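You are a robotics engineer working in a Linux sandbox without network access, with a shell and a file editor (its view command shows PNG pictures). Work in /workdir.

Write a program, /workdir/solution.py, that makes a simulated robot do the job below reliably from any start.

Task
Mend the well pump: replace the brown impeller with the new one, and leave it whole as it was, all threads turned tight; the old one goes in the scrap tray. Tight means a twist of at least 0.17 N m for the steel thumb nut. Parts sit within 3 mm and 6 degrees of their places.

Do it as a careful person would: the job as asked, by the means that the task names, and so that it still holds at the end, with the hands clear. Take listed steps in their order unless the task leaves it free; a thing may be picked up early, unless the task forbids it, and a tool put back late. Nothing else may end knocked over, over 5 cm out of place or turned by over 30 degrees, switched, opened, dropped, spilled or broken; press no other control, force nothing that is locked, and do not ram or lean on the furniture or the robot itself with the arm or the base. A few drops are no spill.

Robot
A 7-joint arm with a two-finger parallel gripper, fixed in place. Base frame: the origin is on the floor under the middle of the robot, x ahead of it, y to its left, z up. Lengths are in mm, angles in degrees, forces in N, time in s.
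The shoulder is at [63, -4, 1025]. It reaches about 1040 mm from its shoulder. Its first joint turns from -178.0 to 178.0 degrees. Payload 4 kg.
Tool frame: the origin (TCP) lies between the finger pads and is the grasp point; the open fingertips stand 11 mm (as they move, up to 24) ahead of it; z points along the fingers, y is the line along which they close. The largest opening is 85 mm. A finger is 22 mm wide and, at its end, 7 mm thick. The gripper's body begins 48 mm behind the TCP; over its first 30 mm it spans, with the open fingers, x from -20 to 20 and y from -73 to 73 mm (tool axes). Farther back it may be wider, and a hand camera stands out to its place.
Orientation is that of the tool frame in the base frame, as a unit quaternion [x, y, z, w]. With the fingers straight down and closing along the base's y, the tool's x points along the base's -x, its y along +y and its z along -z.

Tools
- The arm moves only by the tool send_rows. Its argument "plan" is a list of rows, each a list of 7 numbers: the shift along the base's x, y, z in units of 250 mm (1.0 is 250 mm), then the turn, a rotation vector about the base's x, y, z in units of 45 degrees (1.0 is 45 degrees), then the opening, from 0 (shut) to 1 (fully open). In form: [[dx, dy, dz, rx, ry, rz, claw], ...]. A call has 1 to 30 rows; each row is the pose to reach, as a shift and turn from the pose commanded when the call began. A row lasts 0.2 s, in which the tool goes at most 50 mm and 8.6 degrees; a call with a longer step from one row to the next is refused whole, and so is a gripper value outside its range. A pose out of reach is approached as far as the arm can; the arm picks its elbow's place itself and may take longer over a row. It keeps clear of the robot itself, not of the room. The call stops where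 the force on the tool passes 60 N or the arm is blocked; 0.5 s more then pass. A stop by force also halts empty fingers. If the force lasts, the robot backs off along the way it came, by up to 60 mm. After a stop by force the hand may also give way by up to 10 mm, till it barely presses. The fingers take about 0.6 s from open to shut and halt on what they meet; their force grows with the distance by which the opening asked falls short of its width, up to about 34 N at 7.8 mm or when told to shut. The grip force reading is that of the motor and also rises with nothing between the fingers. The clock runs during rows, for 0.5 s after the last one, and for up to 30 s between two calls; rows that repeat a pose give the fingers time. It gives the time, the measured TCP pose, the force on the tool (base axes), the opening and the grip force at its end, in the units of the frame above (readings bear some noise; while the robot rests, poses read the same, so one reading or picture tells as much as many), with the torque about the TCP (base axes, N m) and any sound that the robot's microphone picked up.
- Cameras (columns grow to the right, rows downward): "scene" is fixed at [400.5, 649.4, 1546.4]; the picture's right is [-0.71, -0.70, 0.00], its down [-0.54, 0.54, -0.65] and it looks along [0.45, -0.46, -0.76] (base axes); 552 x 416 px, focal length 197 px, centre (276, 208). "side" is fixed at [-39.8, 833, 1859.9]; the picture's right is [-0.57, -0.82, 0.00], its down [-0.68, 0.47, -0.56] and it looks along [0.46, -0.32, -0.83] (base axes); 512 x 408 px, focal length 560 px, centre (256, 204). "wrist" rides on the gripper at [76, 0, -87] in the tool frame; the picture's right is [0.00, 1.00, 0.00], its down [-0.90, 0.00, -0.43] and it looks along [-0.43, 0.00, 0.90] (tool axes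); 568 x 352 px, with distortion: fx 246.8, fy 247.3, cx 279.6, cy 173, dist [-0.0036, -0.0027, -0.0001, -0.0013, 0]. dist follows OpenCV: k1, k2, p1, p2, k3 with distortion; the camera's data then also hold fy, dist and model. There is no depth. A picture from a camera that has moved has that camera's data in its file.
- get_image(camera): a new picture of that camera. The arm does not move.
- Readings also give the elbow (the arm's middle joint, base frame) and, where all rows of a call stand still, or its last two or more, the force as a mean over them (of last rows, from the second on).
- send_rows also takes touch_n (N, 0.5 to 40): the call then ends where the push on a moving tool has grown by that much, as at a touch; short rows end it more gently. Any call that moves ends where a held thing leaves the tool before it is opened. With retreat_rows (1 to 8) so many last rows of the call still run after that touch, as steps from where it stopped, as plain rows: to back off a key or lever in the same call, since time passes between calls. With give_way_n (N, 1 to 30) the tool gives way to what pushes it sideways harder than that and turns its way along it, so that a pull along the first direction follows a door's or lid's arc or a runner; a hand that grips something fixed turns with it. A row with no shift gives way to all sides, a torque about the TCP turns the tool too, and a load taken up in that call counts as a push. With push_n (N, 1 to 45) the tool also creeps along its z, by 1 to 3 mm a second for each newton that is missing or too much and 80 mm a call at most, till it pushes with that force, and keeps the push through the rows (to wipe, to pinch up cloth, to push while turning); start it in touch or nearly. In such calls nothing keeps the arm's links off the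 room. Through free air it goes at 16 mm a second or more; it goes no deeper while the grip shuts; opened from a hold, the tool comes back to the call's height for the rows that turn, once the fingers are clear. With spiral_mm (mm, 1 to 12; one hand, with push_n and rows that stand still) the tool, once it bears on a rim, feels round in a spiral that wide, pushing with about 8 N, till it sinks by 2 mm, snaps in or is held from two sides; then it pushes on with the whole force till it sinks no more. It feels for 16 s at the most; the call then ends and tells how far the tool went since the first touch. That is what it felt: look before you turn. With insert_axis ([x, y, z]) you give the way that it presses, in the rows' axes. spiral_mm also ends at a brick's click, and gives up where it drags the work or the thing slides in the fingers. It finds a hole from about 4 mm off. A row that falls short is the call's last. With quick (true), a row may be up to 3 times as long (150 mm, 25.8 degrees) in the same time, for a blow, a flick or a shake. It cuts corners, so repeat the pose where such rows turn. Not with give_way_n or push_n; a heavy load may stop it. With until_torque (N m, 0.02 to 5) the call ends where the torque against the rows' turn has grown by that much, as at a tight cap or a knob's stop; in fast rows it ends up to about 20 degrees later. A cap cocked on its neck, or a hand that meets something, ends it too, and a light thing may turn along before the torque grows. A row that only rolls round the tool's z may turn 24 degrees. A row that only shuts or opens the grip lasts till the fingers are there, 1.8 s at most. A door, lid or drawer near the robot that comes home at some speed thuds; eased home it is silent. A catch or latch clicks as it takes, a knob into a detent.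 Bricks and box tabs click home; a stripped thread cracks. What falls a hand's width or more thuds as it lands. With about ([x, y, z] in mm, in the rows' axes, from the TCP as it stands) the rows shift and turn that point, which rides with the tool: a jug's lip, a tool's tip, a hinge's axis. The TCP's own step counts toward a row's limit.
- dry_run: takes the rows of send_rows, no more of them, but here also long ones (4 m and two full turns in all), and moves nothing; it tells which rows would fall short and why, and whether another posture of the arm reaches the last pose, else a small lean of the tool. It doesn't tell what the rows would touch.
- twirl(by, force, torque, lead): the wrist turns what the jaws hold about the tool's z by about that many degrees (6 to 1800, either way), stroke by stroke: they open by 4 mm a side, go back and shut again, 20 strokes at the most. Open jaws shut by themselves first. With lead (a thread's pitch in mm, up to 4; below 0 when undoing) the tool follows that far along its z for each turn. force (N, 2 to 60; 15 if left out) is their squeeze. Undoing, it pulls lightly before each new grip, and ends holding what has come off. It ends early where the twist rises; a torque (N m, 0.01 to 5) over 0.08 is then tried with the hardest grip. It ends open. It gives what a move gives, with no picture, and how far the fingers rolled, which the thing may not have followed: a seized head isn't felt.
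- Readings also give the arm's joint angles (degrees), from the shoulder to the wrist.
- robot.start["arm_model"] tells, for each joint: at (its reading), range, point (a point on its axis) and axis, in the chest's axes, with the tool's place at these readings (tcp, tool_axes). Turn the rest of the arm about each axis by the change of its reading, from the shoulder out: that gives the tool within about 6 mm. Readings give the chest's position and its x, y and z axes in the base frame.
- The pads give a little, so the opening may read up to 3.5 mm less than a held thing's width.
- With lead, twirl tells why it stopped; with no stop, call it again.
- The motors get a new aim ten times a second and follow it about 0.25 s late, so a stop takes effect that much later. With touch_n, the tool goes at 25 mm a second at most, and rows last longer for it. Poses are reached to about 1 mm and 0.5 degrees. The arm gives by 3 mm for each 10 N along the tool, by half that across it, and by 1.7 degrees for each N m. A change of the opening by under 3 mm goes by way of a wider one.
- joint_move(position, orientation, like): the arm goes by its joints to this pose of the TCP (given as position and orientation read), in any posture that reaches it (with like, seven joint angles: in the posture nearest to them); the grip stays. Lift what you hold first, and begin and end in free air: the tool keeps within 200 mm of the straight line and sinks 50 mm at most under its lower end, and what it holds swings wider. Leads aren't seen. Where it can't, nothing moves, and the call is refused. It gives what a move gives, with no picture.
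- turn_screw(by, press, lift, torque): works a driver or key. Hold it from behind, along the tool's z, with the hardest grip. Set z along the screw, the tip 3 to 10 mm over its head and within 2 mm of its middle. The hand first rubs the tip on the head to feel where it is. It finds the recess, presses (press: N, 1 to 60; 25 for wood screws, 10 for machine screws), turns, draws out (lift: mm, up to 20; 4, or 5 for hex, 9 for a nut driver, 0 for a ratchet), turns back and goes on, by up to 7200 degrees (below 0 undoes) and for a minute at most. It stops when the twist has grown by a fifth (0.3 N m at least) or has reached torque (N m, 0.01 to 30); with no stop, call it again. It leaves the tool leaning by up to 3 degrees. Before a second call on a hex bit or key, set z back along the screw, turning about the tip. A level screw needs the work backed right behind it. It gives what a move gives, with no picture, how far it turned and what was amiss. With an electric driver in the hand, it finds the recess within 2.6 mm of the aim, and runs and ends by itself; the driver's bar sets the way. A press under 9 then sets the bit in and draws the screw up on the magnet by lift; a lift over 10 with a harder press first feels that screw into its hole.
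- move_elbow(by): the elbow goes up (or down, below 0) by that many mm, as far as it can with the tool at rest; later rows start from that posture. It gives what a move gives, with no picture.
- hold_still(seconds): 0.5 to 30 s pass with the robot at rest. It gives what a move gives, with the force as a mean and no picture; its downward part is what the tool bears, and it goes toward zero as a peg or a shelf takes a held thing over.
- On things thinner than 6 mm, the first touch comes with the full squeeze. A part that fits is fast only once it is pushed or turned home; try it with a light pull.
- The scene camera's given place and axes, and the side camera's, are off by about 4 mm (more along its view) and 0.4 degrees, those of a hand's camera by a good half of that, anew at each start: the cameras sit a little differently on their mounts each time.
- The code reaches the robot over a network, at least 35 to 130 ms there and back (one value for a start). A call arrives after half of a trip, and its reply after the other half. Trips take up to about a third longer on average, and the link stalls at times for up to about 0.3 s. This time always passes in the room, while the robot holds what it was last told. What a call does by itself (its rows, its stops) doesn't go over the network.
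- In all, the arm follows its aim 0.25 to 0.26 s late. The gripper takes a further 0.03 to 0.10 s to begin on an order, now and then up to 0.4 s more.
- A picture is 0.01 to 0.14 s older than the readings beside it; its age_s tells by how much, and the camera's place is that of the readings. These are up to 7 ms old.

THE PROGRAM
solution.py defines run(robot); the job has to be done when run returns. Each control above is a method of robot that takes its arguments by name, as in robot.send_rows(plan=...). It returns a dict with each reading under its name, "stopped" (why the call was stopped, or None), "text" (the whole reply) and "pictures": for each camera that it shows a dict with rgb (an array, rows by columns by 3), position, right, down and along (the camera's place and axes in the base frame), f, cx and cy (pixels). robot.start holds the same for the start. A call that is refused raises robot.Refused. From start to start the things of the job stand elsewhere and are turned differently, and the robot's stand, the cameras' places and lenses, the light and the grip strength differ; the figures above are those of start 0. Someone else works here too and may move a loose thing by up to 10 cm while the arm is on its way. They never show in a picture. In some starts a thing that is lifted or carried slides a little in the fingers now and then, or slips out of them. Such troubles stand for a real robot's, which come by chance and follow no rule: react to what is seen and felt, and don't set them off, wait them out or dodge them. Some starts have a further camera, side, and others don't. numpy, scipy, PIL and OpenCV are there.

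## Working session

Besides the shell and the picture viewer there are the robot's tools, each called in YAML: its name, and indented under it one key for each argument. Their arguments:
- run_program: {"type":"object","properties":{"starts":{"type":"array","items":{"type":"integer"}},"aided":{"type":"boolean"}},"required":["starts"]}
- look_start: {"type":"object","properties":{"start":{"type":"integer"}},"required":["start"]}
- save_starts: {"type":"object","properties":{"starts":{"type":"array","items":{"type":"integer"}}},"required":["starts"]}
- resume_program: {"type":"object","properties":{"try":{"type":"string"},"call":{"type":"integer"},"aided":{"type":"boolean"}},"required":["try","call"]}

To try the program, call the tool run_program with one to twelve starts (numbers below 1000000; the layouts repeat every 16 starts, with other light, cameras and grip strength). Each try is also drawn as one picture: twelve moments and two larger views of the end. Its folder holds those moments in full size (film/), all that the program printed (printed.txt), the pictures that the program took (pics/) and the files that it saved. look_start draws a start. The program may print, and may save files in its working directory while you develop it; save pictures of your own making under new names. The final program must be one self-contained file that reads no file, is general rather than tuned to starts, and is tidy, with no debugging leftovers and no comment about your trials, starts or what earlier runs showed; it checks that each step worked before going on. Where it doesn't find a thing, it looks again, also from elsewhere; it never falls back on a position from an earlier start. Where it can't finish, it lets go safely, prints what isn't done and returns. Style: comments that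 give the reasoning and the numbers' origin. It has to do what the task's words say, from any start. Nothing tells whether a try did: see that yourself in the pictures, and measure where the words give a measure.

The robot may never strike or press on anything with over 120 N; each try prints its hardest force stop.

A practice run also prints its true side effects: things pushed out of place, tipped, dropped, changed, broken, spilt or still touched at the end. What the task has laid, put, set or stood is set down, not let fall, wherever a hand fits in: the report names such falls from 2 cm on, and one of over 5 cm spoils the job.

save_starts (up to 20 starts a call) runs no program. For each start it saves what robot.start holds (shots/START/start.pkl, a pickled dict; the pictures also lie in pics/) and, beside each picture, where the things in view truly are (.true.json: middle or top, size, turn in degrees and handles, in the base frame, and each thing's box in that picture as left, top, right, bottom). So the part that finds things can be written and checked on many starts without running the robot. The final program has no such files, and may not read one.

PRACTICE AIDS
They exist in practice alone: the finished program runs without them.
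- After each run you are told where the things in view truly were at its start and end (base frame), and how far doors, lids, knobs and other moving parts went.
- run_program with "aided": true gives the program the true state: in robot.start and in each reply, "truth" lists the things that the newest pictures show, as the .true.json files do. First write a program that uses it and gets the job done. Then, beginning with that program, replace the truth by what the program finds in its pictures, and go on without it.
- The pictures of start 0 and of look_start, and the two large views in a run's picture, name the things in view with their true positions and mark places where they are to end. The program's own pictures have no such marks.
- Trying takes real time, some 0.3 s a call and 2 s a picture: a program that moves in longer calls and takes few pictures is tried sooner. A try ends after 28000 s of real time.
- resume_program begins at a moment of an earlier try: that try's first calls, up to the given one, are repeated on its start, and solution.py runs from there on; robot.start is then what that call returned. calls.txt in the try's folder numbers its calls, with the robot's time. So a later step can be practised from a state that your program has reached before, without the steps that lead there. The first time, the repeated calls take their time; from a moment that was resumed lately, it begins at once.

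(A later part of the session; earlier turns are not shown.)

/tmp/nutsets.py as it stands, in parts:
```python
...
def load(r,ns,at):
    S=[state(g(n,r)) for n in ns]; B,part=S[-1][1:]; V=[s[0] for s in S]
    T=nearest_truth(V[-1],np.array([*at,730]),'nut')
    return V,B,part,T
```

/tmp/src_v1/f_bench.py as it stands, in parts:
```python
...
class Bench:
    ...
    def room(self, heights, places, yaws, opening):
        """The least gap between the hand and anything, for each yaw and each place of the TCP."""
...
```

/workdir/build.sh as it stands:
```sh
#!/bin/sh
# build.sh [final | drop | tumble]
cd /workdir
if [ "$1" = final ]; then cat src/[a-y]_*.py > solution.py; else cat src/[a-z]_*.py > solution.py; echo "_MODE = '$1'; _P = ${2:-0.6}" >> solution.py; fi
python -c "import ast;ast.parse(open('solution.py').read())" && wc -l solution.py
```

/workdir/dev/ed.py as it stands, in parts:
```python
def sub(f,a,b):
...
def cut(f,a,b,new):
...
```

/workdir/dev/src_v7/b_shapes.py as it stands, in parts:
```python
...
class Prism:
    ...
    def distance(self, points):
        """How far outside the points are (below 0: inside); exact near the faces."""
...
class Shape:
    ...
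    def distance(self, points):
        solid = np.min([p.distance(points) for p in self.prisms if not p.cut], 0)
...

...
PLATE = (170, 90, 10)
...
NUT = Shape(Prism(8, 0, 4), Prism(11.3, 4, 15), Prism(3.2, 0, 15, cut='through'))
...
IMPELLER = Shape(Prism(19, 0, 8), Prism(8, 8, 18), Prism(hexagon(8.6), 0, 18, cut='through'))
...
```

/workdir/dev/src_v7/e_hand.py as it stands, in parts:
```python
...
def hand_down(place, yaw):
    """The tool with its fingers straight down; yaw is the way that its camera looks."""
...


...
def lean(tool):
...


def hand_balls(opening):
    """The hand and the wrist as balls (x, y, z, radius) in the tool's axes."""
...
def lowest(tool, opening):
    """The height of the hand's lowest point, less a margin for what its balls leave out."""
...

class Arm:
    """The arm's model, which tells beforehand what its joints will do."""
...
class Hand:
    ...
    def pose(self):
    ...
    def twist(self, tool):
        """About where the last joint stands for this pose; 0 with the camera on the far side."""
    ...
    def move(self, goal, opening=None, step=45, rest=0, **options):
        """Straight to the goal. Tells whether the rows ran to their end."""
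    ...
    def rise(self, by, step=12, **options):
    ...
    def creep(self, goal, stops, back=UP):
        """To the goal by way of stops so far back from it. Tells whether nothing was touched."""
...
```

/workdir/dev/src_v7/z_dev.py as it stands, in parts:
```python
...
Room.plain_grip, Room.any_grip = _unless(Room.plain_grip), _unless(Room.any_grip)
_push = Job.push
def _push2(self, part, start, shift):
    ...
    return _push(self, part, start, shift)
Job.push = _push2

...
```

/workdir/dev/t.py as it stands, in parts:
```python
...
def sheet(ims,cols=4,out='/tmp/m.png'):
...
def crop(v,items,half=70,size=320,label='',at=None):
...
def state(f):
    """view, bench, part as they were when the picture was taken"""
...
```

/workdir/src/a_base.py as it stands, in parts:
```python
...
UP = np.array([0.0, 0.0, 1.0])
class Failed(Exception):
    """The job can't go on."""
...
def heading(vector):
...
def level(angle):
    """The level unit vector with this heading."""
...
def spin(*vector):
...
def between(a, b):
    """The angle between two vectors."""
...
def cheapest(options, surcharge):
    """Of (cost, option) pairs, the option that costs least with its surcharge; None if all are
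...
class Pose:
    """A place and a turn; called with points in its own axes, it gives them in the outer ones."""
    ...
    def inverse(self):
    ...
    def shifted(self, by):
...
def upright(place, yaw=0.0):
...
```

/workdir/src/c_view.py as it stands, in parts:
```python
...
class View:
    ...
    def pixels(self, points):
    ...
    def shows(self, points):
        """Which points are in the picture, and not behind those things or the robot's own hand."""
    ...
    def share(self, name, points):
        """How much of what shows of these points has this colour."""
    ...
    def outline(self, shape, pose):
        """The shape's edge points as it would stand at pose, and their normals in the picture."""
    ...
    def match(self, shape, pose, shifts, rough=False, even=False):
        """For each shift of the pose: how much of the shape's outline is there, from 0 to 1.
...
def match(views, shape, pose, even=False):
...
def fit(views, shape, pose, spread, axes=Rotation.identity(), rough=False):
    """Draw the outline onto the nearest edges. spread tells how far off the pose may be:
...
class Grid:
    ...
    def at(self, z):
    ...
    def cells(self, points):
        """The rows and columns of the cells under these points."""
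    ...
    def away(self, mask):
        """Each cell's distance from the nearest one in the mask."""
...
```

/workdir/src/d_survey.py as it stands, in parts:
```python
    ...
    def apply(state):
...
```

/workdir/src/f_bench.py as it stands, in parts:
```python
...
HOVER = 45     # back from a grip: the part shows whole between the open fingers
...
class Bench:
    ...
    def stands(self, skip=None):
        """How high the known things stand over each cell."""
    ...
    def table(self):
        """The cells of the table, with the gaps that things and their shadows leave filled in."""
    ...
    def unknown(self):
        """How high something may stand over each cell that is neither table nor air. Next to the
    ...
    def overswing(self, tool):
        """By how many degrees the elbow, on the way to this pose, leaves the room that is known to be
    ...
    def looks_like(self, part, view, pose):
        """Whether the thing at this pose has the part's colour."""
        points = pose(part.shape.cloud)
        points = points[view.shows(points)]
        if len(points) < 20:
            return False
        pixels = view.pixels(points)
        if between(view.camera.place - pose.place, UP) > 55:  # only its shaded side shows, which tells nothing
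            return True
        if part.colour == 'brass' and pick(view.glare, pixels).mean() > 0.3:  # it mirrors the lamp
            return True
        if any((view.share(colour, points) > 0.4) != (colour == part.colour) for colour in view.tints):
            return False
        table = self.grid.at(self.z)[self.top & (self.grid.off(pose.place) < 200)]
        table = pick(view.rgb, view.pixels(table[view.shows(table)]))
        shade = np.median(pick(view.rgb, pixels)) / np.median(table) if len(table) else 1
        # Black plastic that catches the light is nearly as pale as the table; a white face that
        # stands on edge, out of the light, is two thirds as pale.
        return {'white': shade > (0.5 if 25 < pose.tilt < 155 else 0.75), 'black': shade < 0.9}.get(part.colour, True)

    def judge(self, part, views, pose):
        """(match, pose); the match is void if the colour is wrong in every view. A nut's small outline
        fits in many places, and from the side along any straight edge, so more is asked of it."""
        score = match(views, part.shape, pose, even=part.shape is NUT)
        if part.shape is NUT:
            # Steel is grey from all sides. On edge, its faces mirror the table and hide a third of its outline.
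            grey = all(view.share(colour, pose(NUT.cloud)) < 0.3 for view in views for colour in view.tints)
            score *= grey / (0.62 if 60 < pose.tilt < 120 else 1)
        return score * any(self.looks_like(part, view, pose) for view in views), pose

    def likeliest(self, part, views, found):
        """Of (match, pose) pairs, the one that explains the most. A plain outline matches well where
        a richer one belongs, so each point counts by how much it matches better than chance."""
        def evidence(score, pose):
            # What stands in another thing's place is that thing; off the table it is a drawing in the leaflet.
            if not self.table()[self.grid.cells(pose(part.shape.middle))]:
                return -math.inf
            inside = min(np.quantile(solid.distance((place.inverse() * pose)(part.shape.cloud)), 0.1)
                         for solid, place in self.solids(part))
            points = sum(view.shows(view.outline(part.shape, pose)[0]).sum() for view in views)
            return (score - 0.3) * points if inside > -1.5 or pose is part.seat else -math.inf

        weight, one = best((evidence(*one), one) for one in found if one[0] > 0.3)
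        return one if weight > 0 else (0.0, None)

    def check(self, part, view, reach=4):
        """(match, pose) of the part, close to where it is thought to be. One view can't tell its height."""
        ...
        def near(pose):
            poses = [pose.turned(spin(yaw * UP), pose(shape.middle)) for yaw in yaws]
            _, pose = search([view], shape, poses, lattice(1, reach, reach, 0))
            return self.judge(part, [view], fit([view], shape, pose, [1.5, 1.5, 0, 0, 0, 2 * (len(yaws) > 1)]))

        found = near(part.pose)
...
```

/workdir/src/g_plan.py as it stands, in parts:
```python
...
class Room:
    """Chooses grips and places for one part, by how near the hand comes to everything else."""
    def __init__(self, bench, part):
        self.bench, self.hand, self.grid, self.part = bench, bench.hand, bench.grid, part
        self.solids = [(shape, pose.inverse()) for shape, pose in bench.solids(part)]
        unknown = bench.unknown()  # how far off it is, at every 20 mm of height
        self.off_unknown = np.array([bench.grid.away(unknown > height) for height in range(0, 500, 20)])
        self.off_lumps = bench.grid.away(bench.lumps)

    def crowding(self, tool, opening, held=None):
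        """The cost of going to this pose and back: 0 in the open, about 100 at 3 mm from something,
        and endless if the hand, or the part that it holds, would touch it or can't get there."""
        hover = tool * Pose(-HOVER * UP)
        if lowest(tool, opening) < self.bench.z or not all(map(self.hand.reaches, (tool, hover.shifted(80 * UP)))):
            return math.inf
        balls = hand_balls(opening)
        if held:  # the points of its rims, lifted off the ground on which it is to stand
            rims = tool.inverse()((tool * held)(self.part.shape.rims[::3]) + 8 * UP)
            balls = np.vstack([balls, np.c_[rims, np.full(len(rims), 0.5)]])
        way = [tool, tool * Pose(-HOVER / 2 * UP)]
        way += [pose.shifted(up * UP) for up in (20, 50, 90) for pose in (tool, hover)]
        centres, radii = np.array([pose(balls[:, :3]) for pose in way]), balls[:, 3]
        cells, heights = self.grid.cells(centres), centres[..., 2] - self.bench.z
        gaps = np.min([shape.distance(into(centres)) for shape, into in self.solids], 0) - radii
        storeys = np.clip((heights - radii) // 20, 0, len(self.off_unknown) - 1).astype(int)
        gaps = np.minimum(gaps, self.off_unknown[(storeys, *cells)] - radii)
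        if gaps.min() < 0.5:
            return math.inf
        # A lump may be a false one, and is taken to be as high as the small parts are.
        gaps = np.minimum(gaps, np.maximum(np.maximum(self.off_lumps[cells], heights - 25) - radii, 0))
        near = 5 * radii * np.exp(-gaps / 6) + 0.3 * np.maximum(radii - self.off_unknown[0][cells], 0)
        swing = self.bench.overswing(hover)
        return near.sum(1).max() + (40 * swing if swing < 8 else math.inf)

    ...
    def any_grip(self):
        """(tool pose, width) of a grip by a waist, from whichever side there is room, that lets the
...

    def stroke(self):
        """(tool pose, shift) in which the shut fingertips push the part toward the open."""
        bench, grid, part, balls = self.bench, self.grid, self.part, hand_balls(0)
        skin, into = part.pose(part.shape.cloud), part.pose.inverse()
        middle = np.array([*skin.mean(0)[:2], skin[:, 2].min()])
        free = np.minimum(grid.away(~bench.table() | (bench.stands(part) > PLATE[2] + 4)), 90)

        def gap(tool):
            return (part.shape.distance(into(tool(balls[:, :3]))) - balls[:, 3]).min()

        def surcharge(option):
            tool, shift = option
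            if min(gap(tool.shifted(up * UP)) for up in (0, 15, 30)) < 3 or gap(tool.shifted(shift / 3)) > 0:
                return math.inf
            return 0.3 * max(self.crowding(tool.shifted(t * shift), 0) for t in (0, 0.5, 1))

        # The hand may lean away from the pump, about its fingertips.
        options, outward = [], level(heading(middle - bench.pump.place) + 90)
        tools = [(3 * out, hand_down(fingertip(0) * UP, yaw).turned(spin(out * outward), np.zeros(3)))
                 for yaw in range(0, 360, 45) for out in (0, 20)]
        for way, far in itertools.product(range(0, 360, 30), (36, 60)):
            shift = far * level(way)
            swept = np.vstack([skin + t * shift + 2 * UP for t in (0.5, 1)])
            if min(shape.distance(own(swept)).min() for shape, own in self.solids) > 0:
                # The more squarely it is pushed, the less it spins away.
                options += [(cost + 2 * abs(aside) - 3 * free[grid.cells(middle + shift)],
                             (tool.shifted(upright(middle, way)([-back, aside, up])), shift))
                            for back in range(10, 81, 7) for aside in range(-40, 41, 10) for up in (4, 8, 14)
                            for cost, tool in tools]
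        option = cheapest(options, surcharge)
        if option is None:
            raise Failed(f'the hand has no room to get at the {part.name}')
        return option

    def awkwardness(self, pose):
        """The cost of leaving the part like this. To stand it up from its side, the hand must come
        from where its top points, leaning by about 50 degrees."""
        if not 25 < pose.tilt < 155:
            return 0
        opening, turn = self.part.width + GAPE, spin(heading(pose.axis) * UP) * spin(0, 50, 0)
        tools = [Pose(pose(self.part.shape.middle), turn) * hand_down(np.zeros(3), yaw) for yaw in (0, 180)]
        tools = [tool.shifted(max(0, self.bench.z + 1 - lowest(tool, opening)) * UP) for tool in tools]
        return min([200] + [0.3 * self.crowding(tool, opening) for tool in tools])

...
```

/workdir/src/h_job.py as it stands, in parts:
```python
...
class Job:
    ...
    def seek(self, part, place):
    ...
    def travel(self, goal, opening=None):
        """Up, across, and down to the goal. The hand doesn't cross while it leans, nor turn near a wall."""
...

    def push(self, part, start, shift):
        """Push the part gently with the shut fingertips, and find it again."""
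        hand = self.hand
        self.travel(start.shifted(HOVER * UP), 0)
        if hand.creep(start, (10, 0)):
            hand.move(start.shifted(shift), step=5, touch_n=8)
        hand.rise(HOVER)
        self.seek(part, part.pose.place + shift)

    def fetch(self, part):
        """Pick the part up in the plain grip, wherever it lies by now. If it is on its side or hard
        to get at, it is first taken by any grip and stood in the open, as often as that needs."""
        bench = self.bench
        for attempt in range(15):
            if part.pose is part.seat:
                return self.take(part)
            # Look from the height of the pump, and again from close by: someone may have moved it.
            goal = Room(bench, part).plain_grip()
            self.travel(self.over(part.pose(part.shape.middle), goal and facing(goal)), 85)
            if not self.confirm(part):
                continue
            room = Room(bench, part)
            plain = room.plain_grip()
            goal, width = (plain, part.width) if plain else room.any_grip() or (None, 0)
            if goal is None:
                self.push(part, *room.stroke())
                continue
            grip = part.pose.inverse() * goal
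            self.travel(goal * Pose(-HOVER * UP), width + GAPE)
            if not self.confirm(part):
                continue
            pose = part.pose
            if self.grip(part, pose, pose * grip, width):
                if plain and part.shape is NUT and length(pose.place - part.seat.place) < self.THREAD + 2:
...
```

```bash
cd /workdir && grep -n "INJECT\|SEEK\|!!\|PUSH\|any_grip\|grip (\|set_down" runs/048_start11004/log.txt | cut -c1-170; echo; grep -n "INJECT\|SEEK\|!!\|PUSH\|any_grip\|grip (\|set_down" runs/048_start11006/log.txt | cut -c1-150 | grep -v "> True" | head -70
```

```text
43:  == grip (nut) -> True  
87:#70 park>set_down>travel>fly>move t175 [651.9, 83.0, 933.7] y-67.2 l0.1 F [0.2, -1.1, 0.3] Tz 0.02 op 23.2  
88:#71 park>set_down>travel>fly>move t177 [652.0, 83.1, 773.3] y-67.2 l0.1 F [-0.5, -0.5, 0.1] Tz -0.02 op 23.2  
89:#72 park>set_down>move t180 [651.3, 81.9, 747.9] y-67.2 l0.1 F [0.6, -0.2, -0.3] Tz 0.0 op 23.2 {'touch_n': 4} stopped in row 11: the force on the tool changed by as m
90:#73 park>set_down>let_go>fingers t181 [651.3, 81.9, 747.8] y-67.2 l0.1 F [0.5, -0.1, -0.3] Tz 0.02 op 37.4  
91:#74 park>set_down>let_go>move t182 [651.2, 81.8, 793.7] y-67.2 l0.2 F [-0.6, -0.6, -0.1] Tz 0.01 op 37.4  
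92:  == set_down (nut) -> True  
102:  == grip (nut) -> True  
148:  == INJECT nut pump-rel [ 47.59   0.03 253.8 ]
167:  == SEEK nut pump-rel [  85.49 -151.94    7.5 ] tilt 180 ('err', array([-0.21,  0.83, -0.6 ]), 'true tilt', 180)
171:  == any_grip (nut) -> None  
172:  == PUSH nut [767.17  24.51 727.6 ] from [747.     7.67 752.1 ] by [ 0. 60.  0.]
191:  == SEEK nut pump-rel [  96.66 -153.07    7.5 ] tilt 180 None
195:  == any_grip (nut) -> None  
196:  == PUSH nut [768.43  34.52 727.6 ] from [758.27  17.69 758.1 ] by [ 0. 60.  0.]
217:  == SEEK nut pump-rel [ 101.37 -153.57    7.5 ] tilt 180 ('err', array([ 0.12,  0.95, -0.6 ]), 'true tilt', 180)
221:  == any_grip (nut) -> None  
222:  == PUSH nut [768.46  39.32 727.6 ] from [748.29  22.49 752.1 ] by [ 0. 60.  0.]
243:  == SEEK nut pump-rel [ 113.15 -156.59    7.5 ] tilt 180 ('err', array([ 0.05,  1.18, -0.6 ]), 'true tilt', 180)
247:  == any_grip (nut) -> None  

88:#71 park>set_down>travel>fly>move t180 [513.8, 296.0, 934.7] y-11.8 l0.1 F [-0.2, -0.5, -0.6] Tz -0.01 op 23.8  
89:#72 park>set_down>travel>fly>move t183 [514.4, 295.1, 774.0] y-11.7 l0.1 F [0.5, -0.7, 0.0] Tz -0.02 op 23.8  
90:#73 park>set_down>move t186 [512.9, 295.4, 747.9] y-11.7 l0.1 F [-0.1, 0.1, 0.6] Tz -0.01 op 23.8 {'touch_n': 4} stopped in row 11: the force on th
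91:#74 park>set_down>let_go>fingers t187 [513.0, 295.4, 747.8] y-11.8 l0.1 F [-0.2, 0.6, 0.3] Tz 0.01 op 37.8  
92:#75 park>set_down>let_go>move t188 [512.5, 295.0, 792.7] y-11.8 l0.1 F [-0.1, 0.2, -0.5] Tz 0.04 op 37.8  
143:  == INJECT nut pump-rel [ 70.36  -7.62 254.4 ]
170:  == SEEK nut pump-rel [169.42 -25.42   7.5 ] tilt 0 ('err', array([ 0.14, -0.78, -0.5 ]), 'true tilt', 0)
191:#161 park>set_down>travel>fly>move t397 [358.2, 535.2, 934.7] y-44.2 l0.1 F [0.0, 0.5, 0.5] Tz 0.03 op 23.6  
192:#162 park>set_down>travel>fly>move t399 [358.8, 535.5, 773.2] y-44.2 l0.1 F [-0.2, 0.5, -1.0] Tz -0.02 op 23.6  
193:#163 park>set_down>move t402 [358.5, 536.0, 747.5] y-44.2 l0.1 F [1.2, -0.6, 0.1] Tz 0.02 op 23.6 {'touch_n': 4} stopped in row 12: the force on t
194:#164 park>set_down>let_go>fingers t403 [358.5, 535.9, 747.4] y-44.2 l0.1 F [-0.8, -0.1, -0.3] Tz -0.01 op 37.0  
195:#165 park>set_down>let_go>move t405 [358.0, 537.0, 792.0] y-44.2 l0.1 F [0.8, 0.2, 0.5] Tz 0.03 op 37.0  
212:#177 park>set_down>travel>fly>move t424 [574.2, 345.2, 930.3] y-161.0 l0.2 F [-0.5, 0.1, -5.1] Tz 0.02 op 32.1  
213:#178 park>set_down>travel>fly>move t426 [573.5, 344.7, 792.4] y-161.0 l0.2 F [-0.1, 0.1, -5.0] Tz 0.03 op 32.1  
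214:#179 park>set_down>move t429 [574.3, 345.2, 767.0] y-161.0 l0.3 F [0.3, 1.5, -2.4] Tz -0.03 op 32.1 {'touch_n': 4} stopped in row 11: the force on
215:#180 park>set_down>let_go>fingers t430 [574.4, 345.3, 767.2] y-161.0 l0.3 F [0.8, -0.1, -0.3] Tz -0.03 op 46.4  
216:#181 park>set_down>let_go>move t431 [573.2, 344.8, 812.0] y-161.0 l0.5 F [-0.2, 0.2, -0.1] Tz -0.01 op 47.1  
234:#194 park>set_down>travel>fly>move t450 [537.9, 236.4, 965.2] y-109.0 l0.2 F [0.1, -0.7, -3.4] Tz -0.03 op 53.4  
235:#195 park>set_down>travel>fly>move t453 [537.8, 236.0, 824.9] y-109.0 l0.2 F [0.2, -0.3, -3.3] Tz 0.02 op 53.4  
236:#196 park>set_down>move t455 [538.7, 236.8, 801.3] y-109.0 l0.2 F [-0.2, -0.4, -2.0] Tz -0.05 op 53.4 {'touch_n': 4} stopped in row 11: the force 
237:#197 park>set_down>let_go>fingers t456 [538.8, 236.9, 801.6] y-109.0 l0.2 F [0.7, 0.3, -0.3] Tz -0.02 op 67.6  
238:#198 park>set_down>let_go>move t458 [538.8, 236.8, 847.3] y-109.0 l0.2 F [-0.3, -0.2, 0.1] Tz 0.01 op 67.6  
256:#211 park>set_down>travel>fly>move t475 [298.5, 488.2, 911.2] y-70.7 l0.6 F [-0.1, 0.6, -0.4] Tz 0.03 op 46.3  
257:#212 park>set_down>travel>fly>move t477 [297.7, 487.8, 771.2] y-70.7 l0.5 F [0.1, -0.1, 0.0] Tz 0.03 op 45.5  
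258:#213 park>set_down>move t480 [297.2, 489.3, 746.0] y-70.8 l0.5 F [0.2, -0.2, 1.0] Tz -0.02 op 45.5 {'touch_n': 4} stopped in row 11: the force on 
259:#214 park>set_down>let_go>fingers t481 [297.2, 489.2, 745.9] y-70.8 l0.5 F [-0.6, 0.0, 0.4] Tz 0.01 op 60.9  
260:#215 park>set_down>let_go>move t482 [297.8, 487.8, 791.5] y-70.8 l0.5 F [0.0, 0.3, 0.2] Tz 0.0 op 60.9  
273:  == INJECT impeller pump-rel [ 21.72   0.76 240.  ]
276:  !! scrap (impeller) Lost()
301:  == SEEK impeller pump-rel [  7.19 166.4    9.  ] tilt 180 ('err', array([-0.16, -0.41,  0.  ]), 'true tilt', 180)
308:  == any_grip (impeller) -> (P([315.53 316.21 746.66] yaw 165.0 tilt 150.0), 38)  
331:#268 fetch>park>set_down>travel>fly>move t604 [393.6, 607.1, 912.7] y-42.2 l0.1 F [-0.1, 0.0, -0.9] Tz -0.02 op 36.9  
332:#269 fetch>park>set_down>travel>fly>move t608 [395.2, 608.3, 913.3] y-42.4 l60.3 F [0.6, 0.2, -0.8] Tz 0.0 op 36.9  
333:#270 fetch>park>set_down>travel>move t613 [394.8, 608.5, 815.0] y-42.4 l60.3 F [-0.4, -0.1, 0.0] Tz 0.01 op 36.9 {'touch_n': 8} 
334:#271 fetch>park>set_down>travel>move t615 [395.2, 608.0, 767.5] y-42.3 l60.3 F [-0.5, 0.3, -0.2] Tz -0.01 op 36.9 {'touch_n': 8} 
335:#272 fetch>park>set_down>travel>fly>move t616 [395.2, 608.0, 767.4] y-42.2 l60.3 F [-0.7, 0.2, -0.6] Tz -0.01 op 36.9  
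336:#273 fetch>park>set_down>move t619 [394.7, 607.7, 743.0] y-42.2 l60.3 F [0.1, -0.9, 0.6] Tz 0.02 op 36.9 {'touch_n': 4} stopped in row 12: the for
337:#274 fetch>park>set_down>let_go>fingers t620 [394.7, 607.7, 742.8] y-42.4 l60.3 F [0.0, 0.4, 0.2] Tz 0.01 op 51.2  
338:#275 fetch>park>set_down>let_go>move t621 [423.2, 582.5, 765.0] y-42.4 l60.3 F [-0.2, 0.0, -0.5] Tz 0.0 op 51.2  
339:#276 fetch>park>set_down>seek>sightings>vantages>travel>rise>move t624 [423.6, 581.1, 901.3] y-42.4 l60.2 F [-0.6, -0.5, 0.4] Tz -0.01 op 51.2  
340:#277 fetch>park>set_down>seek>sightings>vantages>travel>fly>move t628 [423.8, 583.1, 899.7] y-42.5 l0.5 F [-0.6, 0.4, 0.8] Tz -0.04 op 85.0  
341:#278 fetch>park>set_down>seek>sightings>vantages>travel>fly>move t630 [330.4, 582.5, 1038.7] y-35.3 l0.4 F [0.2, -0.9, -0.2] Tz -0.02 op 85.0  
345:#280 fetch>park>set_down>seek>sightings>close_views>travel>fly>move t632 [358.2, 622.4, 900.3] y2.1 l0.2 F [0.2, 0.6, 0.0] Tz 0.01 op 85.0  
346:#281 fetch>park>set_down>seek>sightings>close_views>move t636 [358.5, 622.9, 806.9] y2.1 l0.1 F [0.6, -0.6, 0.2] Tz 0.03 op 85.0 {'touch_n': 6} 
348:#283 fetch>park>set_down>seek>sightings>close_views>travel>rise>move t639 [358.3, 622.2, 901.9] y2.1 l0.3 F [0.9, -0.3, -0.7] Tz 0.0 op 85.0  
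349:#284 fetch>park>set_down>seek>sightings>close_views>travel>fly>move t643 [395.7, 637.8, 902.6] y-118.1 l4.4 F [0.9, 0.1, -0.2] Tz 0.02 op 85.0  
351:#286 fetch>park>set_down>seek>sightings>close_views>travel>fly>move t648 [404.4, 598.4, 900.7] y-238.2 l0.1 F [-0.1, 0.8, 0.0] Tz -0.03 op 85.0  
352:#287 fetch>park>set_down>seek>sightings>close_views>move t652 [403.8, 598.1, 807.3] y-238.0 l0.1 F [0.6, -0.2, 0.0] Tz 0.0 op 84.9 {'touch_n': 6} 
355:  == SEEK impeller pump-rel [178.86 -95.49  19.  ] tilt 90 ('err', array([ 0.31, -1.04, -1.  ]), 'true tilt', 90)
361:  == any_grip (impeller) -> (P([375.07 623.65 751.75] yaw 132.1 tilt 155.2), 38) [3s] 
401:  == SEEK impeller pump-rel [178.42 -95.35  19.  ] tilt 90 ('err', array([   9.1 , -291.63,  -10.  ]), 'true tilt', 0)
406:  == any_grip (impeller) -> (P([374.65 624.76 751.75] yaw 132.8 tilt 155.2), 38) [3s] 
466:  == SEEK impeller pump-rel [178.68 -94.87  19.  ] tilt 90 ('err', array([ 0.63, -0.47, -1.  ]), 'true tilt', 90)
470:  == any_grip (impeller) -> (P([375.39 624.04 751.75] yaw 130.6 tilt 155.2), 38) [4s] 
635:  == SEEK impeller pump-rel [178.78 -94.97  19.  ] tilt 90 ('err', array([ 0.62, -0.61, -1.  ]), 'true tilt', 90)
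639:  == any_grip (impeller) -> (P([375.92 621.8  755.63] yaw 131.6 tilt 155.2), 38) [6s] 
769:  == SEEK impeller pump-rel [179.   -94.79  19.  ] tilt 90 ('err', array([ 0.9 , -0.64, -1.  ]), 'true tilt', 90)
773:  == any_grip (impeller) -> (P([376.43 621.92 755.63] yaw 131.1 tilt 155.2), 38) [4s] 
905:  == SEEK impeller pump-rel [178.63 -94.83  19.  ] tilt 90 ('err', array([ 0.62, -0.42, -1.  ]), 'true tilt', 90)
909:  == any_grip (impeller) -> (P([375.89 621.13 755.63] yaw 131.7 tilt 155.2), 38) [6s] 
1041:  == SEEK impeller pump-rel [178.47 -94.89  19.  ] tilt 90 ('err', array([ 0.46, -0.34, -1.  ]), 'true tilt', 90)
1045:  == any_grip (impeller) -> (P([387.38 618.97 747.6 ] yaw 137.4 tilt 180.0), 38) [3s] 
1060:#904 scrap>set_down>travel>fly>move t2236 [241.7, 596.1, 911.2] y-122.2 l0.0 F [0.9, 1.0, -0.4] Tz 0.01 op 36.5  
1061:#905 scrap>set_down>travel>fly>move t2238 [241.4, 596.3, 775.5] y-122.1 l0.0 F [0.4, 0.1, 0.1] Tz 0.03 op 36.5  
1062:#906 scrap>set_down>move t2241 [242.3, 595.8, 750.4] y-122.1 l0.1 F [0.3, -0.1, 0.7] Tz 0.01 op 36.5 {'touch_n': 4} stopped in row 12: the force 
1063:#907 scrap>set_down>let_go>fingers t2242 [241.2, 595.7, 750.5] y-122.1 l0.0 F [0.1, -0.1, 0.1] Tz 0.0 op 50.6  
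1064:#908 scrap>set_down>let_go>move t2244 [241.1, 596.4, 796.9] y-122.1 l0.0 F [0.2, -0.5, -0.1] Tz -0.04 op 50.6  
1065:#909 scrap>set_down>seek>sightings>vantages>travel>rise>move t2246 [241.6, 596.3, 901.1] y-122.1 l0.0 F [-0.1, 0.1, -0.3] Tz -0.01 op 50.6  
1066:#910 scrap>set_down>seek>sightings>vantages>travel>fly>move t2247 [255.2, 612.6, 1040.5] y-122.6 l0.3 F [-0.1, 0.0, -0.2] Tz -0.02 op 85.2  
1068:#912 scrap>set_down>seek>sightings>close_views>travel>fly>move t2252 [260.0, 571.9, 901.0] y-226.9 l0.3 F [0.6, 0.3, -0.2] Tz 0.0 op 85.2  
```

View /workdir/runs/048_start11004/film.png

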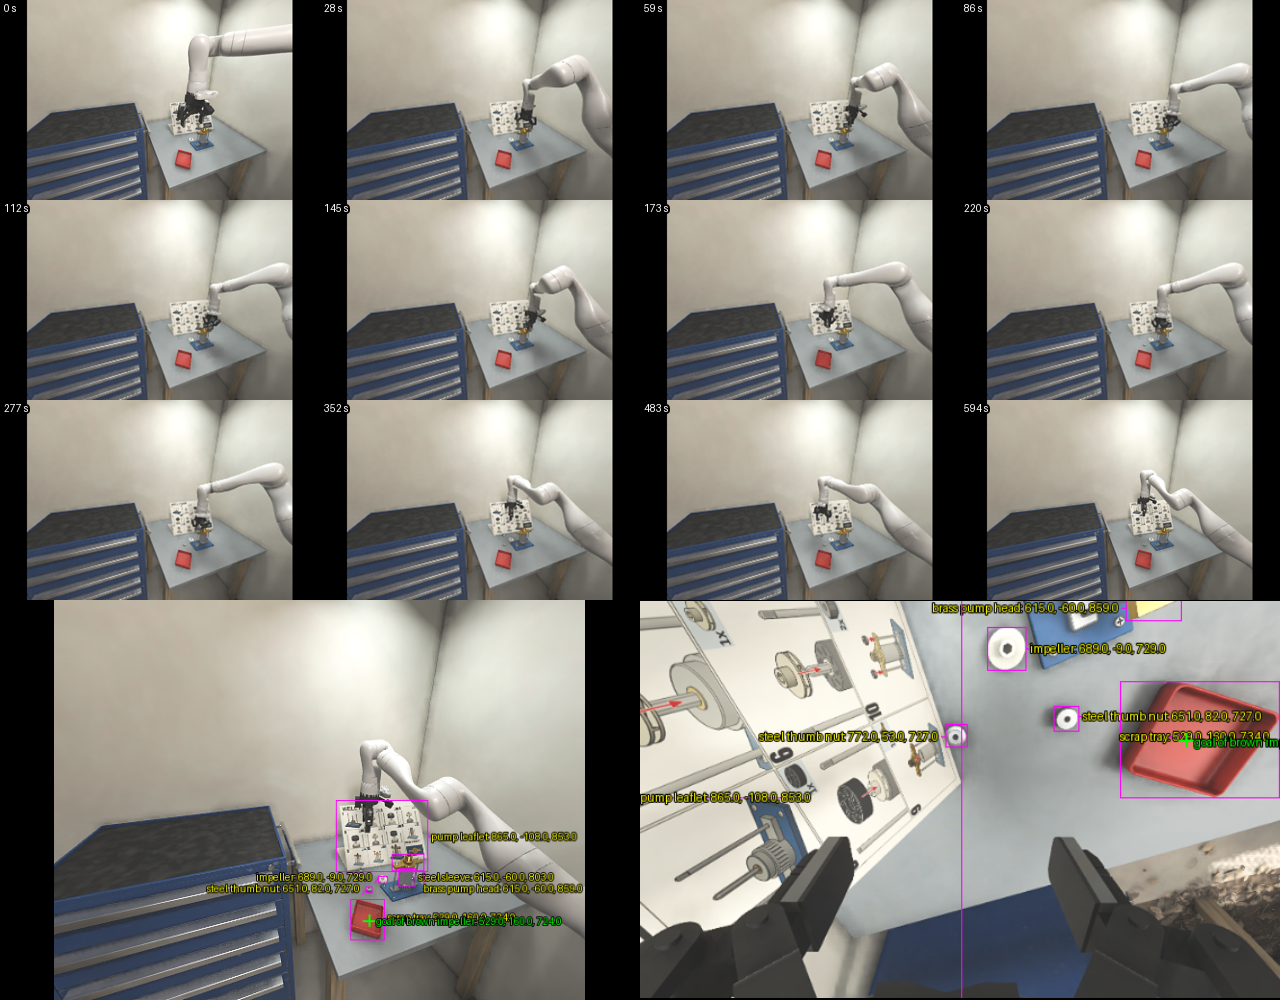

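```bash
cd /workdir && sed -n 356,372p runs/048_start11006/log.txt | cut -c1-170; grep "PIC" runs/048_start11004/log.txt | tail -12; cat > /tmp/a.py <<'E'
exec(open('/workdir/dev/t.py').read())
import collections
f=sorted(glob.glob('runs/048_start11004/*confirm_nut.pkl'))[0]
v,B,part=state(f); P=part.pose; H=B.hand
start=pickle.load(open('/workdir/shots/%d/start.pkl'%(11004%16),'rb')); H.arm=Arm(start); H.shoulder=H.arm.shoulder
R=Room(B,part); C=collections.Counter(); cr=R.crowding
def crowding(tool,opening,held=None):
    hover=tool*Pose(-HOVER*UP)
    if lowest(tool,opening)<B.z: why='low'
    elif not all(map(H.reaches,(tool,hover.shifted(80*UP)))): why='reach'
    elif math.isfinite(cr(tool,opening,held)): why='ok'
    elif B.overswing(hover)>=8: why='swing/solid'
    else: why='solid'
    C[why,round(lean(tool)/15)*15,round(H.twist(tool)/45)*45]+=1; return cr(tool,opening,held)
R.crowding=crowding
print(f,R.any_grip(),sorted(x for x in C.items() if x[0][0]!='reach'),sum(n for k,n in C.items() if k[0]=='reach'))
c=B.grid.cells(P.place); U=B.unknown(); print(U[c[0]-3:c[0]+8,c[1]-8:c[1]+9].round().astype(int))
im=v.raw.copy(); px=v.pixels(B.grid.at(B.z)[(U>0)&ndimage.binary_dilation(U==0)]).astype(int)
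ims=[crop(v,[(NUT,P)],50,400)]
for x,y in px:
    if 0<=x<568 and 0<=y<352: v.raw[y,x]=(255,0,0)
ims.append(crop(v,[],50,400,at=P(NUT.middle)))
f=sorted(glob.glob('runs/048_start11006/*confirm_impeller.pkl'))[3]; v,B,part=state(f); print(f,match([v],IMPELLER,part.pose),B.check(part,v)[0],between(v.camera.place-part.pose.place,UP),{c:v.share(c,part.pose(IMPELLER.cloud)) for c in v.tints}); ims.append(crop(v,[(IMPELLER,part.pose)],70,400))
sheet(ims,3)
E
python /tmp/a.py
```

```text
  == set_down (impeller) -> True [4s] 
#289 fetch>travel>rise>move t656 [405.5, 598.8, 900.6] y-238.0 l0.1 F [-0.5, 0.9, -0.8] Tz -0.01 op 84.9  
#290 fetch>travel>fly>move t657 [382.2, 621.3, 901.4] y-235.3 l0.7 F [0.7, -0.5, 0.1] Tz -0.01 op 85.4  
#291 PIC 041_confirm_impeller.pkl
  == check (impeller) -> (0.59, P([389.36 615.18 739.  ] yaw 135.0 tilt 90.0))  confirm
  == any_grip (impeller) -> (P([375.07 623.65 751.75] yaw 132.1 tilt 155.2), 38) [3s] 
#292 fetch>travel>fly>move t666 [361.0, 626.8, 902.4] y-74.8 l0.2 F [-0.1, 0.2, 0.8] Tz 0.0 op 52.0  
#293 fetch>travel>fly>move t667 [356.2, 627.6, 901.9] y-42.5 l0.5 F [0.0, -0.1, -0.1] Tz -0.01 op 52.0  
#294 fetch>travel>fly>move t670 [356.4, 627.1, 902.3] y-42.4 l24.9 F [0.0, 0.0, -0.6] Tz -0.02 op 52.0  
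#295 fetch>travel>move t674 [356.1, 627.6, 803.0] y-42.4 l24.9 F [0.5, 0.5, 0.6] Tz 0.01 op 52.0 {'touch_n': 8} 
#296 fetch>travel>move t675 [355.8, 626.7, 792.5] y-42.4 l24.9 F [0.3, 0.5, 0.3] Tz -0.03 op 52.0 {'touch_n': 8} 
#297 fetch>travel>fly>move t676 [355.6, 627.0, 792.8] y-42.4 l24.9 F [-0.8, 0.5, 0.3] Tz -0.04 op 52.0  
#298 PIC 042_confirm_impeller.pkl
  == check (impeller) -> (0.00, P([387.88 615.86 739.  ] yaw 138.4 tilt 90.0))  confirm
#299 fetch>confirm>seek>sightings>vantages>travel>rise>move t679 [356.1, 626.4, 902.9] y-42.4 l24.8 F [-0.7, -0.3, -0.2] Tz 0.03 op 52.0  
#300 fetch>confirm>seek>sightings>vantages>travel>fly>move t681 [356.4, 626.9, 901.8] y-42.9 l0.4 F [-1.5, 0.6, 0.7] Tz 0.01 op 85.6  
#301 fetch>confirm>seek>sightings>vantages>travel>fly>move t683 [330.7, 581.5, 1040.0] y-42.5 l0.3 F [1.1, -0.1, -0.1] Tz 0.02 op 85.6  
#161 PIC 021_close_views_nut.pkl
#163 PIC 022_confirm_nut.pkl
#173 PIC 023_vantages_nut.pkl
#177 PIC 024_close_views_nut.pkl
#180 PIC 025_close_views_nut.pkl
#182 PIC 026_close_views_nut.pkl
#184 PIC 027_confirm_nut.pkl
#194 PIC 028_vantages_nut.pkl
#198 PIC 029_close_views_nut.pkl
#201 PIC 030_close_views_nut.pkl
#203 PIC 031_close_views_nut.pkl
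#205 PIC 032_confirm_nut.pkl
runs/048_start11004/017_confirm_nut.pkl None [(('solid', 0, -135), 6), (('solid', 0, -90), 10), (('solid', 0, -45), 9), (('solid', 0, 0), 9), (('solid', 0, 45), 9), (('solid', 0, 90), 10), (('solid', 0, 135), 9), (('solid', 15, -135), 9), (('solid', 15, -90), 8), (('solid', 15, -45), 9), (('solid', 15, 0), 9), (('solid', 15, 45), 9), (('solid', 15, 90), 8), (('solid', 15, 135), 9), (('solid', 30, -135), 2), (('solid', 30, -90), 2), (('solid', 30, -45), 2), (('solid', 30, 45), 2), (('solid', 30, 90), 2), (('solid', 30, 135), 3), (('solid', 45, -135), 2), (('solid', 45, -90), 3), (('solid', 45, -45), 2), (('solid', 45, 45), 3), (('solid', 45, 90), 3), (('solid', 45, 135), 2), (('solid', 60, -90), 1), (('solid', 60, 45), 1), (('solid', 60, 90), 1), (('swing/solid', 30, -45), 1), (('swing/solid', 45, -45), 4), (('swing/solid', 45, 45), 2), (('swing/solid', 45, 135), 1), (('swing/solid', 60, -45), 2), (('swing/solid', 60, 45), 1)] 243
[[ 0  0  0  0  0  0  0  0  0  0  0  0  0  0  0  0  0]
 [ 0  0  0  0  0  0  0  0  0  0  0  0  0  0  0  0  0]
 [ 0  0  0  0  0  0  0  0  0  0  0  0  0  0  0  0  0]
 [ 0  0  0  0  0  0  0  0  0  0  0  0  0  0  0  0  0]
 [ 0  0  0  0  0  0  0  0  0  0  0  0  0  0  0  0  0]
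 [ 5  5  5  5  5  5  0  0  0  0  0  0  0  0  0  0  0]
 [13 13 13 13 13 13  5  5  5  5  5  6  5  5  6  5  6]
 [21 21 21 21 21 21 13 13 13 13 13 14 13 13 14 13 14]
 [29 29 29 29 29 29 21 21 21 21 21 22 21 21 22 21 22]
 [37 37 37 37 37 37 29 29 29 29 29 30 29 29 30 29 30]
 [45 45 45 45 45 45 37 37 37 37 37 38 37 37 38 38 37]]
runs/048_start11006/042_confirm_impeller.pkl 0.5123529663259985 0.0 52.96051421244676 {'blue': np.float32(0.0), 'red': np.float32(0.010009549), 'brown': np.float32(0.20050108), 'brass': np.float32(0.0)}
```

View /tmp/m.png

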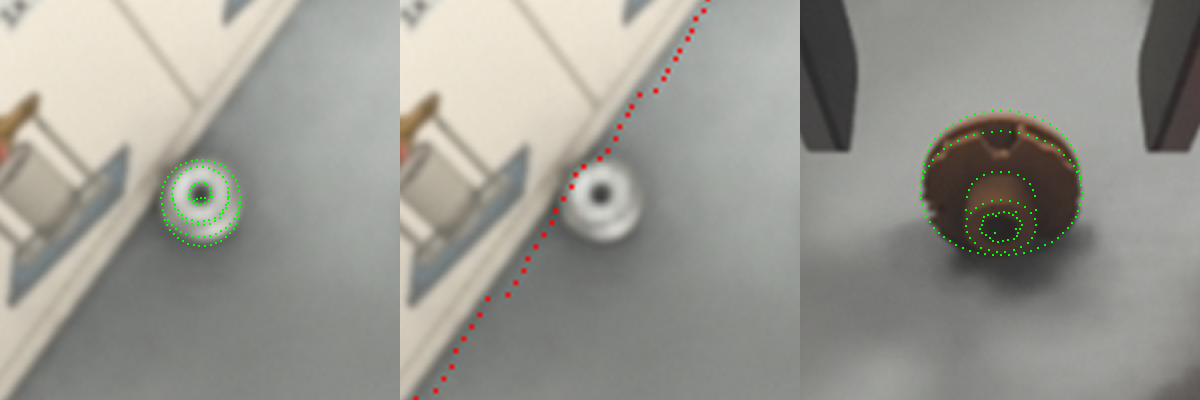

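```bash
cd /workdir && cat > /tmp/e.py <<'E'
exec(open('/workdir/dev/ed.py').read())
sub('f_bench.py',"""        if between(view.camera.place - pose.place, UP) > 55:  # only its shaded side shows, which tells nothing
            return True
""","")
cut('f_bench.py',"    def judge(self, part, views, pose):","    def likeliest(",'''    def clearness(self, part, views, pose):
        """The match of the part's outline. A nut's is so small that any straight edge could pass for
        its side; and on its side, its faces mirror the table, so that a third of it never shows."""
        if part.shape is not NUT:
            return match(views, part.shape, pose)
        return match(views, NUT, pose, even=True) / (0.62 if 60 < pose.tilt < 120 else 1)

    def judge(self, part, views, pose):
        """(match, pose); the match is void if the colour is wrong in every view, or for a nut in any."""
        right = any(self.looks_like(part, view, pose) for view in views)
        if part.shape is NUT:
            right &= all(view.share(colour, pose(NUT.cloud)) < 0.3 for view in views for colour in view.tints)
        return right * self.clearness(part, views, pose), pose

''')
sub('f_bench.py',"""            return self.judge(part, [view], fit([view], shape, pose, [1.5, 1.5, 0, 0, 0, 2 * (len(yaws) > 1)]))
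""","""            pose = fit([view], shape, pose, [1.5, 1.5, 0, 0, 0, 2 * (len(yaws) > 1)])
            return self.clearness(part, [view], pose), pose
""")
cut('g_plan.py',"    def stroke(self):","    def awkwardness(",'''    def stroke(self):
        """(tool pose, shift) in which the shut fingertips bring the part toward the open. They drag
        a low part by its top, which needs the least room, or else push it from the side."""
        bench, grid, part, balls = self.bench, self.grid, self.part, hand_balls(0)
        skin, into = part.pose(part.shape.cloud), part.pose.inverse()
        middle = np.array([*skin.mean(0)[:2], skin[:, 2].min()])
        top = skin[skin[:, 2] > skin[:, 2].max() - 2].mean(0)
        free = np.minimum(grid.away(~bench.table() | (bench.stands(part) > PLATE[2] + 4)), 90)
        outward = max(range(0, 360, 15), key=lambda way: free[grid.cells(middle + 30 * level(way))])

        def tip_down(yaw, out):
            """The hand leaning toward the open, with the lowest edge of its fingertips at the origin."""
            turn = spin(out * level(outward + 90)) * hand_down(np.zeros(3), yaw).turn
            tips = turn.apply(balls[:, :3]) - np.outer(balls[:, 3], UP)
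            return Pose(-tips[tips[:, 2] < tips[:, 2].min() + 1].mean(0), turn)

        def gap(tool):
            return (part.shape.distance(into(tool(balls[:, :3]))) - balls[:, 3]).min()

        def surcharge(option):
            tool, shift, drags = option
            if not drags and (gap(tool.shifted(shift / 3)) > 0 or any(gap(tool.shifted(up * UP)) < 3 for up in (0, 20))):
                return math.inf
            cost = 0
            for t in (0, 0.5, 1):
                cost = max(cost, self.crowding(tool.shifted(t * shift), 0)) if math.isfinite(cost) else cost
            return 0.3 * cost

        tools = [(2 * out, tip_down(outward + yaw, out)) for yaw in range(0, 360, 30) for out in (0, 10, 20)]
        options = []
        for way, far in itertools.product(range(0, 360, 30), (36, 60)):
            shift = far * level(way)
            swept = np.vstack([skin + t * shift + 2 * UP for t in (0.5, 1)])
            if min(shape.distance(own(swept)).min() for shape, own in self.solids) > 0:
                # The more squarely it is pushed, the less it spins away. A tall part would tip if dragged.
                starts = [(100 + 4 * abs(aside), upright(middle, way)([-back, aside, up]), False)
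                          for back in range(10, 81, 7) for aside in range(-30, 31, 10) for up in (5, 14)]
                starts += [(0, top, True)] * (top[2] < middle[2] + 25)
                options += [(cost + leaning - 3 * free[grid.cells(middle + shift)], (tool.shifted(start), shift, drags))
                            for cost, start, drags in starts for leaning, tool in tools]
        option = cheapest(options, surcharge)
        if option is None:
            raise Failed(f'the hand has no room to get at the {part.name}')
        return option[:2]

''')
cut('h_job.py',"    def push(self, part, start, shift):","    def fetch(",'''    def nudge(self, part, start, shift):
        """Move the part gently with the shut fingertips, and find it again."""
        hand = self.hand
        self.travel(start.shifted(HOVER * UP), 0)
        if hand.creep(start, (10,)):
            if not hand.move(start.shifted(-2 * UP), step=2, touch_n=4):
                hand.rise(-1.5)  # about 5 N on its top; the pads hold better than the table does
            hand.move(hand.aim.shifted(shift), step=5, touch_n=10)
        hand.rise(HOVER)
        self.seek(part, part.pose.place + shift)

''')
sub('h_job.py',"self.push(part, *room.stroke())","self.nudge(part, *room.stroke())")
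sub('z_dev.py',"_push = Job.push","_push = Job.nudge"); sub('z_dev.py',"Job.push = _push2","Job.nudge = _push2")
E
python /tmp/e.py; awk 'length>120' src/[a-h]_*.py; cat > /tmp/a.py <<'E'
exec(open('/workdir/dev/t.py').read())
for f,n in [(sorted(glob.glob('runs/048_start11004/*confirm_nut.pkl'))[0],11004),(sorted(glob.glob('runs/048_start11004/*confirm_nut.pkl'))[-1],11004),(sorted(glob.glob('runs/047_start11003/*.pkl'))[-1],11003)]:
    v,B,part=state(f); P=part.pose; H=B.hand
    start=pickle.load(open('/workdir/shots/%d/start.pkl'%(n%16),'rb')); H.arm=Arm(start); H.shoulder=H.arm.shoulder
    t0=time.time(); tool,shift=Room(B,part).stroke(); print(round(time.time()-t0),tool([0,0,24])-P(NUT.middle),lean(tool),heading(-tool.axis),H.twist(tool),shift,Room(B,part).crowding(tool,0))
E
python /tmp/a.py
```

```text
            if not drags and (gap(tool.shifted(shift / 3)) > 0 or any(gap(tool.shifted(up * UP)) < 3 for up in (0, 20))):Traceback (most recent call last):
  File "/tmp/a.py", line 5, in <module>
    t0=time.time(); tool,shift=Room(B,part).stroke(); print(round(time.time()-t0),tool([0,0,24])-P(NUT.middle),lean(tool),heading(-tool.axis),H.twist(tool),shift,Room(B,part).crowding(tool,0))
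                               ~~~~~~~~~~~~~~~~~~~^^
  File "/workdir/src/g_plan.py", line 160, in stroke
    starts += [(0, top, True)] * (top[2] < middle[2] + 25)
              ~~~~~~~~~~~~~~~~~^~~~~~~~~~~~~~~~~~~~~~~~~~~
TypeError: can't multiply sequence by non-int of type 'numpy.bool'
```

```bash
cd /workdir && cat > /tmp/e.py <<'E'
exec(open('/workdir/dev/ed.py').read())
sub('g_plan.py',"""                starts += [(0, top, True)] * (top[2] < middle[2] + 25)
""","""                if top[2] < middle[2] + 25:
                    starts.append((0, top, True))
""")
cut('g_plan.py',"            if not drags and (gap(","        tools = [(2 * out","""            if not drags and (min(gap(tool), gap(tool.shifted(20 * UP))) < 3 or gap(tool.shifted(shift / 3)) > 0):
                return math.inf
            cost = self.crowding(tool, 0)
            if math.isfinite(cost):
                cost = max(cost, *(self.crowding(tool.shifted(t * shift), 0) for t in (0.5, 1)))
            return 0.3 * cost

""")
E
python /tmp/e.py; awk 'length>120' src/[a-h]_*.py; python /tmp/a.py
```

```text
20 [ -4.59 -25.73  -1.08] 20.0 165.00000000000003 74.95365954401174 [-30.    51.96   0.  ] 190.81372775424805
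21 [ -5.77 -25.01   7.92] 20.0 165.00000000000003 72.62760093607722 [ 0. 60.  0.] 103.71075733043963
15 [ 20.23 -27.36  -5.02] 10.0 -150.0 125.8259829186278 [-51.96  30.     0.  ] 239.15236387081552
```

```bash
cd /workdir && cat > /tmp/b.py <<'E'
exec(open('/workdir/dev/t.py').read())
for f,n in [(sorted(glob.glob('runs/048_start11004/*confirm_nut.pkl'))[0],11004),(sorted(glob.glob('runs/047_start11003/*.pkl'))[-1],11003)]:
    v,B,part=state(f); P=part.pose; H=B.hand
    start=pickle.load(open('/workdir/shots/%d/start.pkl'%(n%16),'rb')); H.arm=Arm(start); H.shoulder=H.arm.shoulder
    R=Room(B,part); skin=P(NUT.cloud); top=skin[skin[:,2]>skin[:,2].max()-2].mean(0); balls=hand_balls(0)
    outward=165 if n==11004 else -150
    for out in (0,10,20,30):
        s=''
        for yaw in range(0,360,30):
            turn=spin(out*level(outward+90))*hand_down(np.zeros(3),outward+yaw).turn; tips=turn.apply(balls[:,:3])-np.outer(balls[:,3],UP)
            tool=Pose(top-tips[tips[:,2]<tips[:,2].min()+1].mean(0),turn); hover=tool*Pose(-HOVER*UP)
            c=tool(balls[:,:3]); r=balls[:,3]; cells=B.grid.cells(c); st=np.clip((c[:,2]-B.z-r)//20,0,24).astype(int)
            g=np.minimum(np.min([sh.distance(into(c)) for sh,into in R.solids],0),R.off_unknown[(st,*cells)])-r
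            s+=f" {H.twist(tool):.0f}:"+('R' if not all(map(H.reaches,(tool,hover.shifted(80*UP)))) else f'g{g.min():.0f}b{g.argmin()}' if g.min()<.5 else f'{R.crowding(tool,0):.0f}/s{B.overswing(hover):.0f}')
        print(out,s)
E
python /tmp/b.py
```

```text
0  -17:R 13:R 43:R 73:R 103:R 133:R 163:R -167:R -137:R -107:R -77:R -47:R
10  -17:g-26b12 12:g-26b12 43:g-6b12 73:g-13b4 104:g-10b4 134:g-4b21 163:R -168:R -137:g-4b0 -107:g-13b0 -76:g-10b0 -46:g-18b12
20  -17:g-4b27 11:g-4b27 41:g-4b27 73:g0b42 105:g-4b39 135:g-4b21 163:R -169:R -139:g-4b21 -107:g0b21 -75:g-4b27 -45:g-4b27
30  -17:R 9:R 39:R 73:R 107:R 136:R 163:R -171:R -141:R -107:R -73:R -44:R
0  -27:g-16b11 3:g-15b11 33:g-23b4 63:g-15b6 93:g-12b4 123:g-11b8 153:R -177:R -147:g-23b0 -117:g-15b5 -87:g-15b11 -57:g-25b11
10  -27:g-15b11 2:g-7b11 32:g-17b4 63:g-20b4 93:g-17b4 123:g0b6 153:inf/sinf -178:R -148:R -117:g-20b0 -87:g-17b0 -57:g-28b12
20  -27:g-3b12 1:g-2b11 31:g-2b4 62:g-4b4 95:g-6b4 124:inf/s8 153:inf/sinf -179:R -149:R -118:g-4b0 -85:g-6b0 -56:g-9b12
30  -28:R -1:R 28:R 62:R 97:R 126:R 152:R 179:R -152:R -118:R -83:R -54:R
```

```bash
cd /workdir && cat > /tmp/e.py <<'E'
exec(open('/workdir/dev/ed.py').read())
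sub('g_plan.py',"""        unknown = bench.unknown()  # how far off it is, at every 20 mm of height
        self.off_unknown = np.array([bench.grid.away(unknown > height) for height in range(0, 500, 20)])
""","""        unknown = bench.unknown()  # how far off it is, in storeys that are thinnest at the table
        self.off_unknown = np.array([bench.grid.away(unknown > (storey / 1.5) ** 2) for storey in range(34)])
""")
sub('g_plan.py',"""        storeys = np.clip((heights - radii) // 20, 0, len(self.off_unknown) - 1).astype(int)
""","""        storeys = (1.5 * np.sqrt(np.clip(heights - radii, 0, 500))).astype(int)
""")
E
python /tmp/e.py; sed -i 's#st=np.clip((c\[:,2\]-B.z-r)//20,0,24).astype(int)#st=(1.5*np.sqrt(np.clip(c[:,2]-B.z-r,0,500))).astype(int)#' /tmp/b.py; python /tmp/b.py | head -4; python /tmp/a.py
```

```text
0  -17:R 13:R 43:R 73:R 103:R 133:R 163:R -167:R -137:R -107:R -77:R -47:R
10  -17:g-26b12 12:g-26b12 43:g-6b12 73:g-9b4 104:g-6b4 134:g-2b4 163:R -168:R -137:g-0b0 -107:g-9b0 -76:g-6b0 -46:g-10b12
20  -17:g0b27 11:g-2b12 41:g0b27 73:202/s0 105:g0b39 135:g0b39 163:R -169:R -139:g0b21 -107:206/s0 -75:g0b27 -45:g0b27
30  -17:R 9:R 39:R 73:R 107:R 136:R 163:R -171:R -141:R -107:R -73:R -44:R
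2 [ 4.45 -1.23  5.92] 20.0 165.00000000000003 72.95997207196655 [-51.96  30.     0.  ] 202.1580775312716
2 [ 4.45 -1.23  5.92] 20.0 165.00000000000003 70.74495897794694 [-51.96  30.     0.  ] 273.3873537744751
15 [ 20.23 -27.36  -5.02] 10.0 -150.0 125.8259829186278 [-51.96  30.     0.  ] 239.15236387081552
```

```bash
cd /workdir && grep -n "PIC 01[5-7]" runs/048_start11004/log.txt; sed -n 132,142p runs/048_start11004/calls.txt; python dev/resume.py 12 runs/048_start11004/017_confirm_nut.pkl 2; tail -22 solution.py | cut -c1-100 | head -5
```

```text
163:#140 PIC 015_close_views_nut.pkl
165:#142 PIC 016_close_views_nut.pkl
169:#144 PIC 017_confirm_nut.pkl
132 334.3 s get_image
133 338.7 s send_rows
134 338.8 s get_image
135 349.4 s send_rows
136 349.5 s get_image
137 352.0 s send_rows
138 352.2 s get_image
139 356.8 s send_rows
140 356.9 s get_image
141 361.8 s send_rows
142 361.9 s get_image
2174 solution.py
def spot_pump(*a):
    _spots.append(1); r = _spot(*a)
    return (0.0, r[1]) if _MODE == 'blind' and len(_spots) <= _P else r
_MODE = ''; _P = 0.6
```

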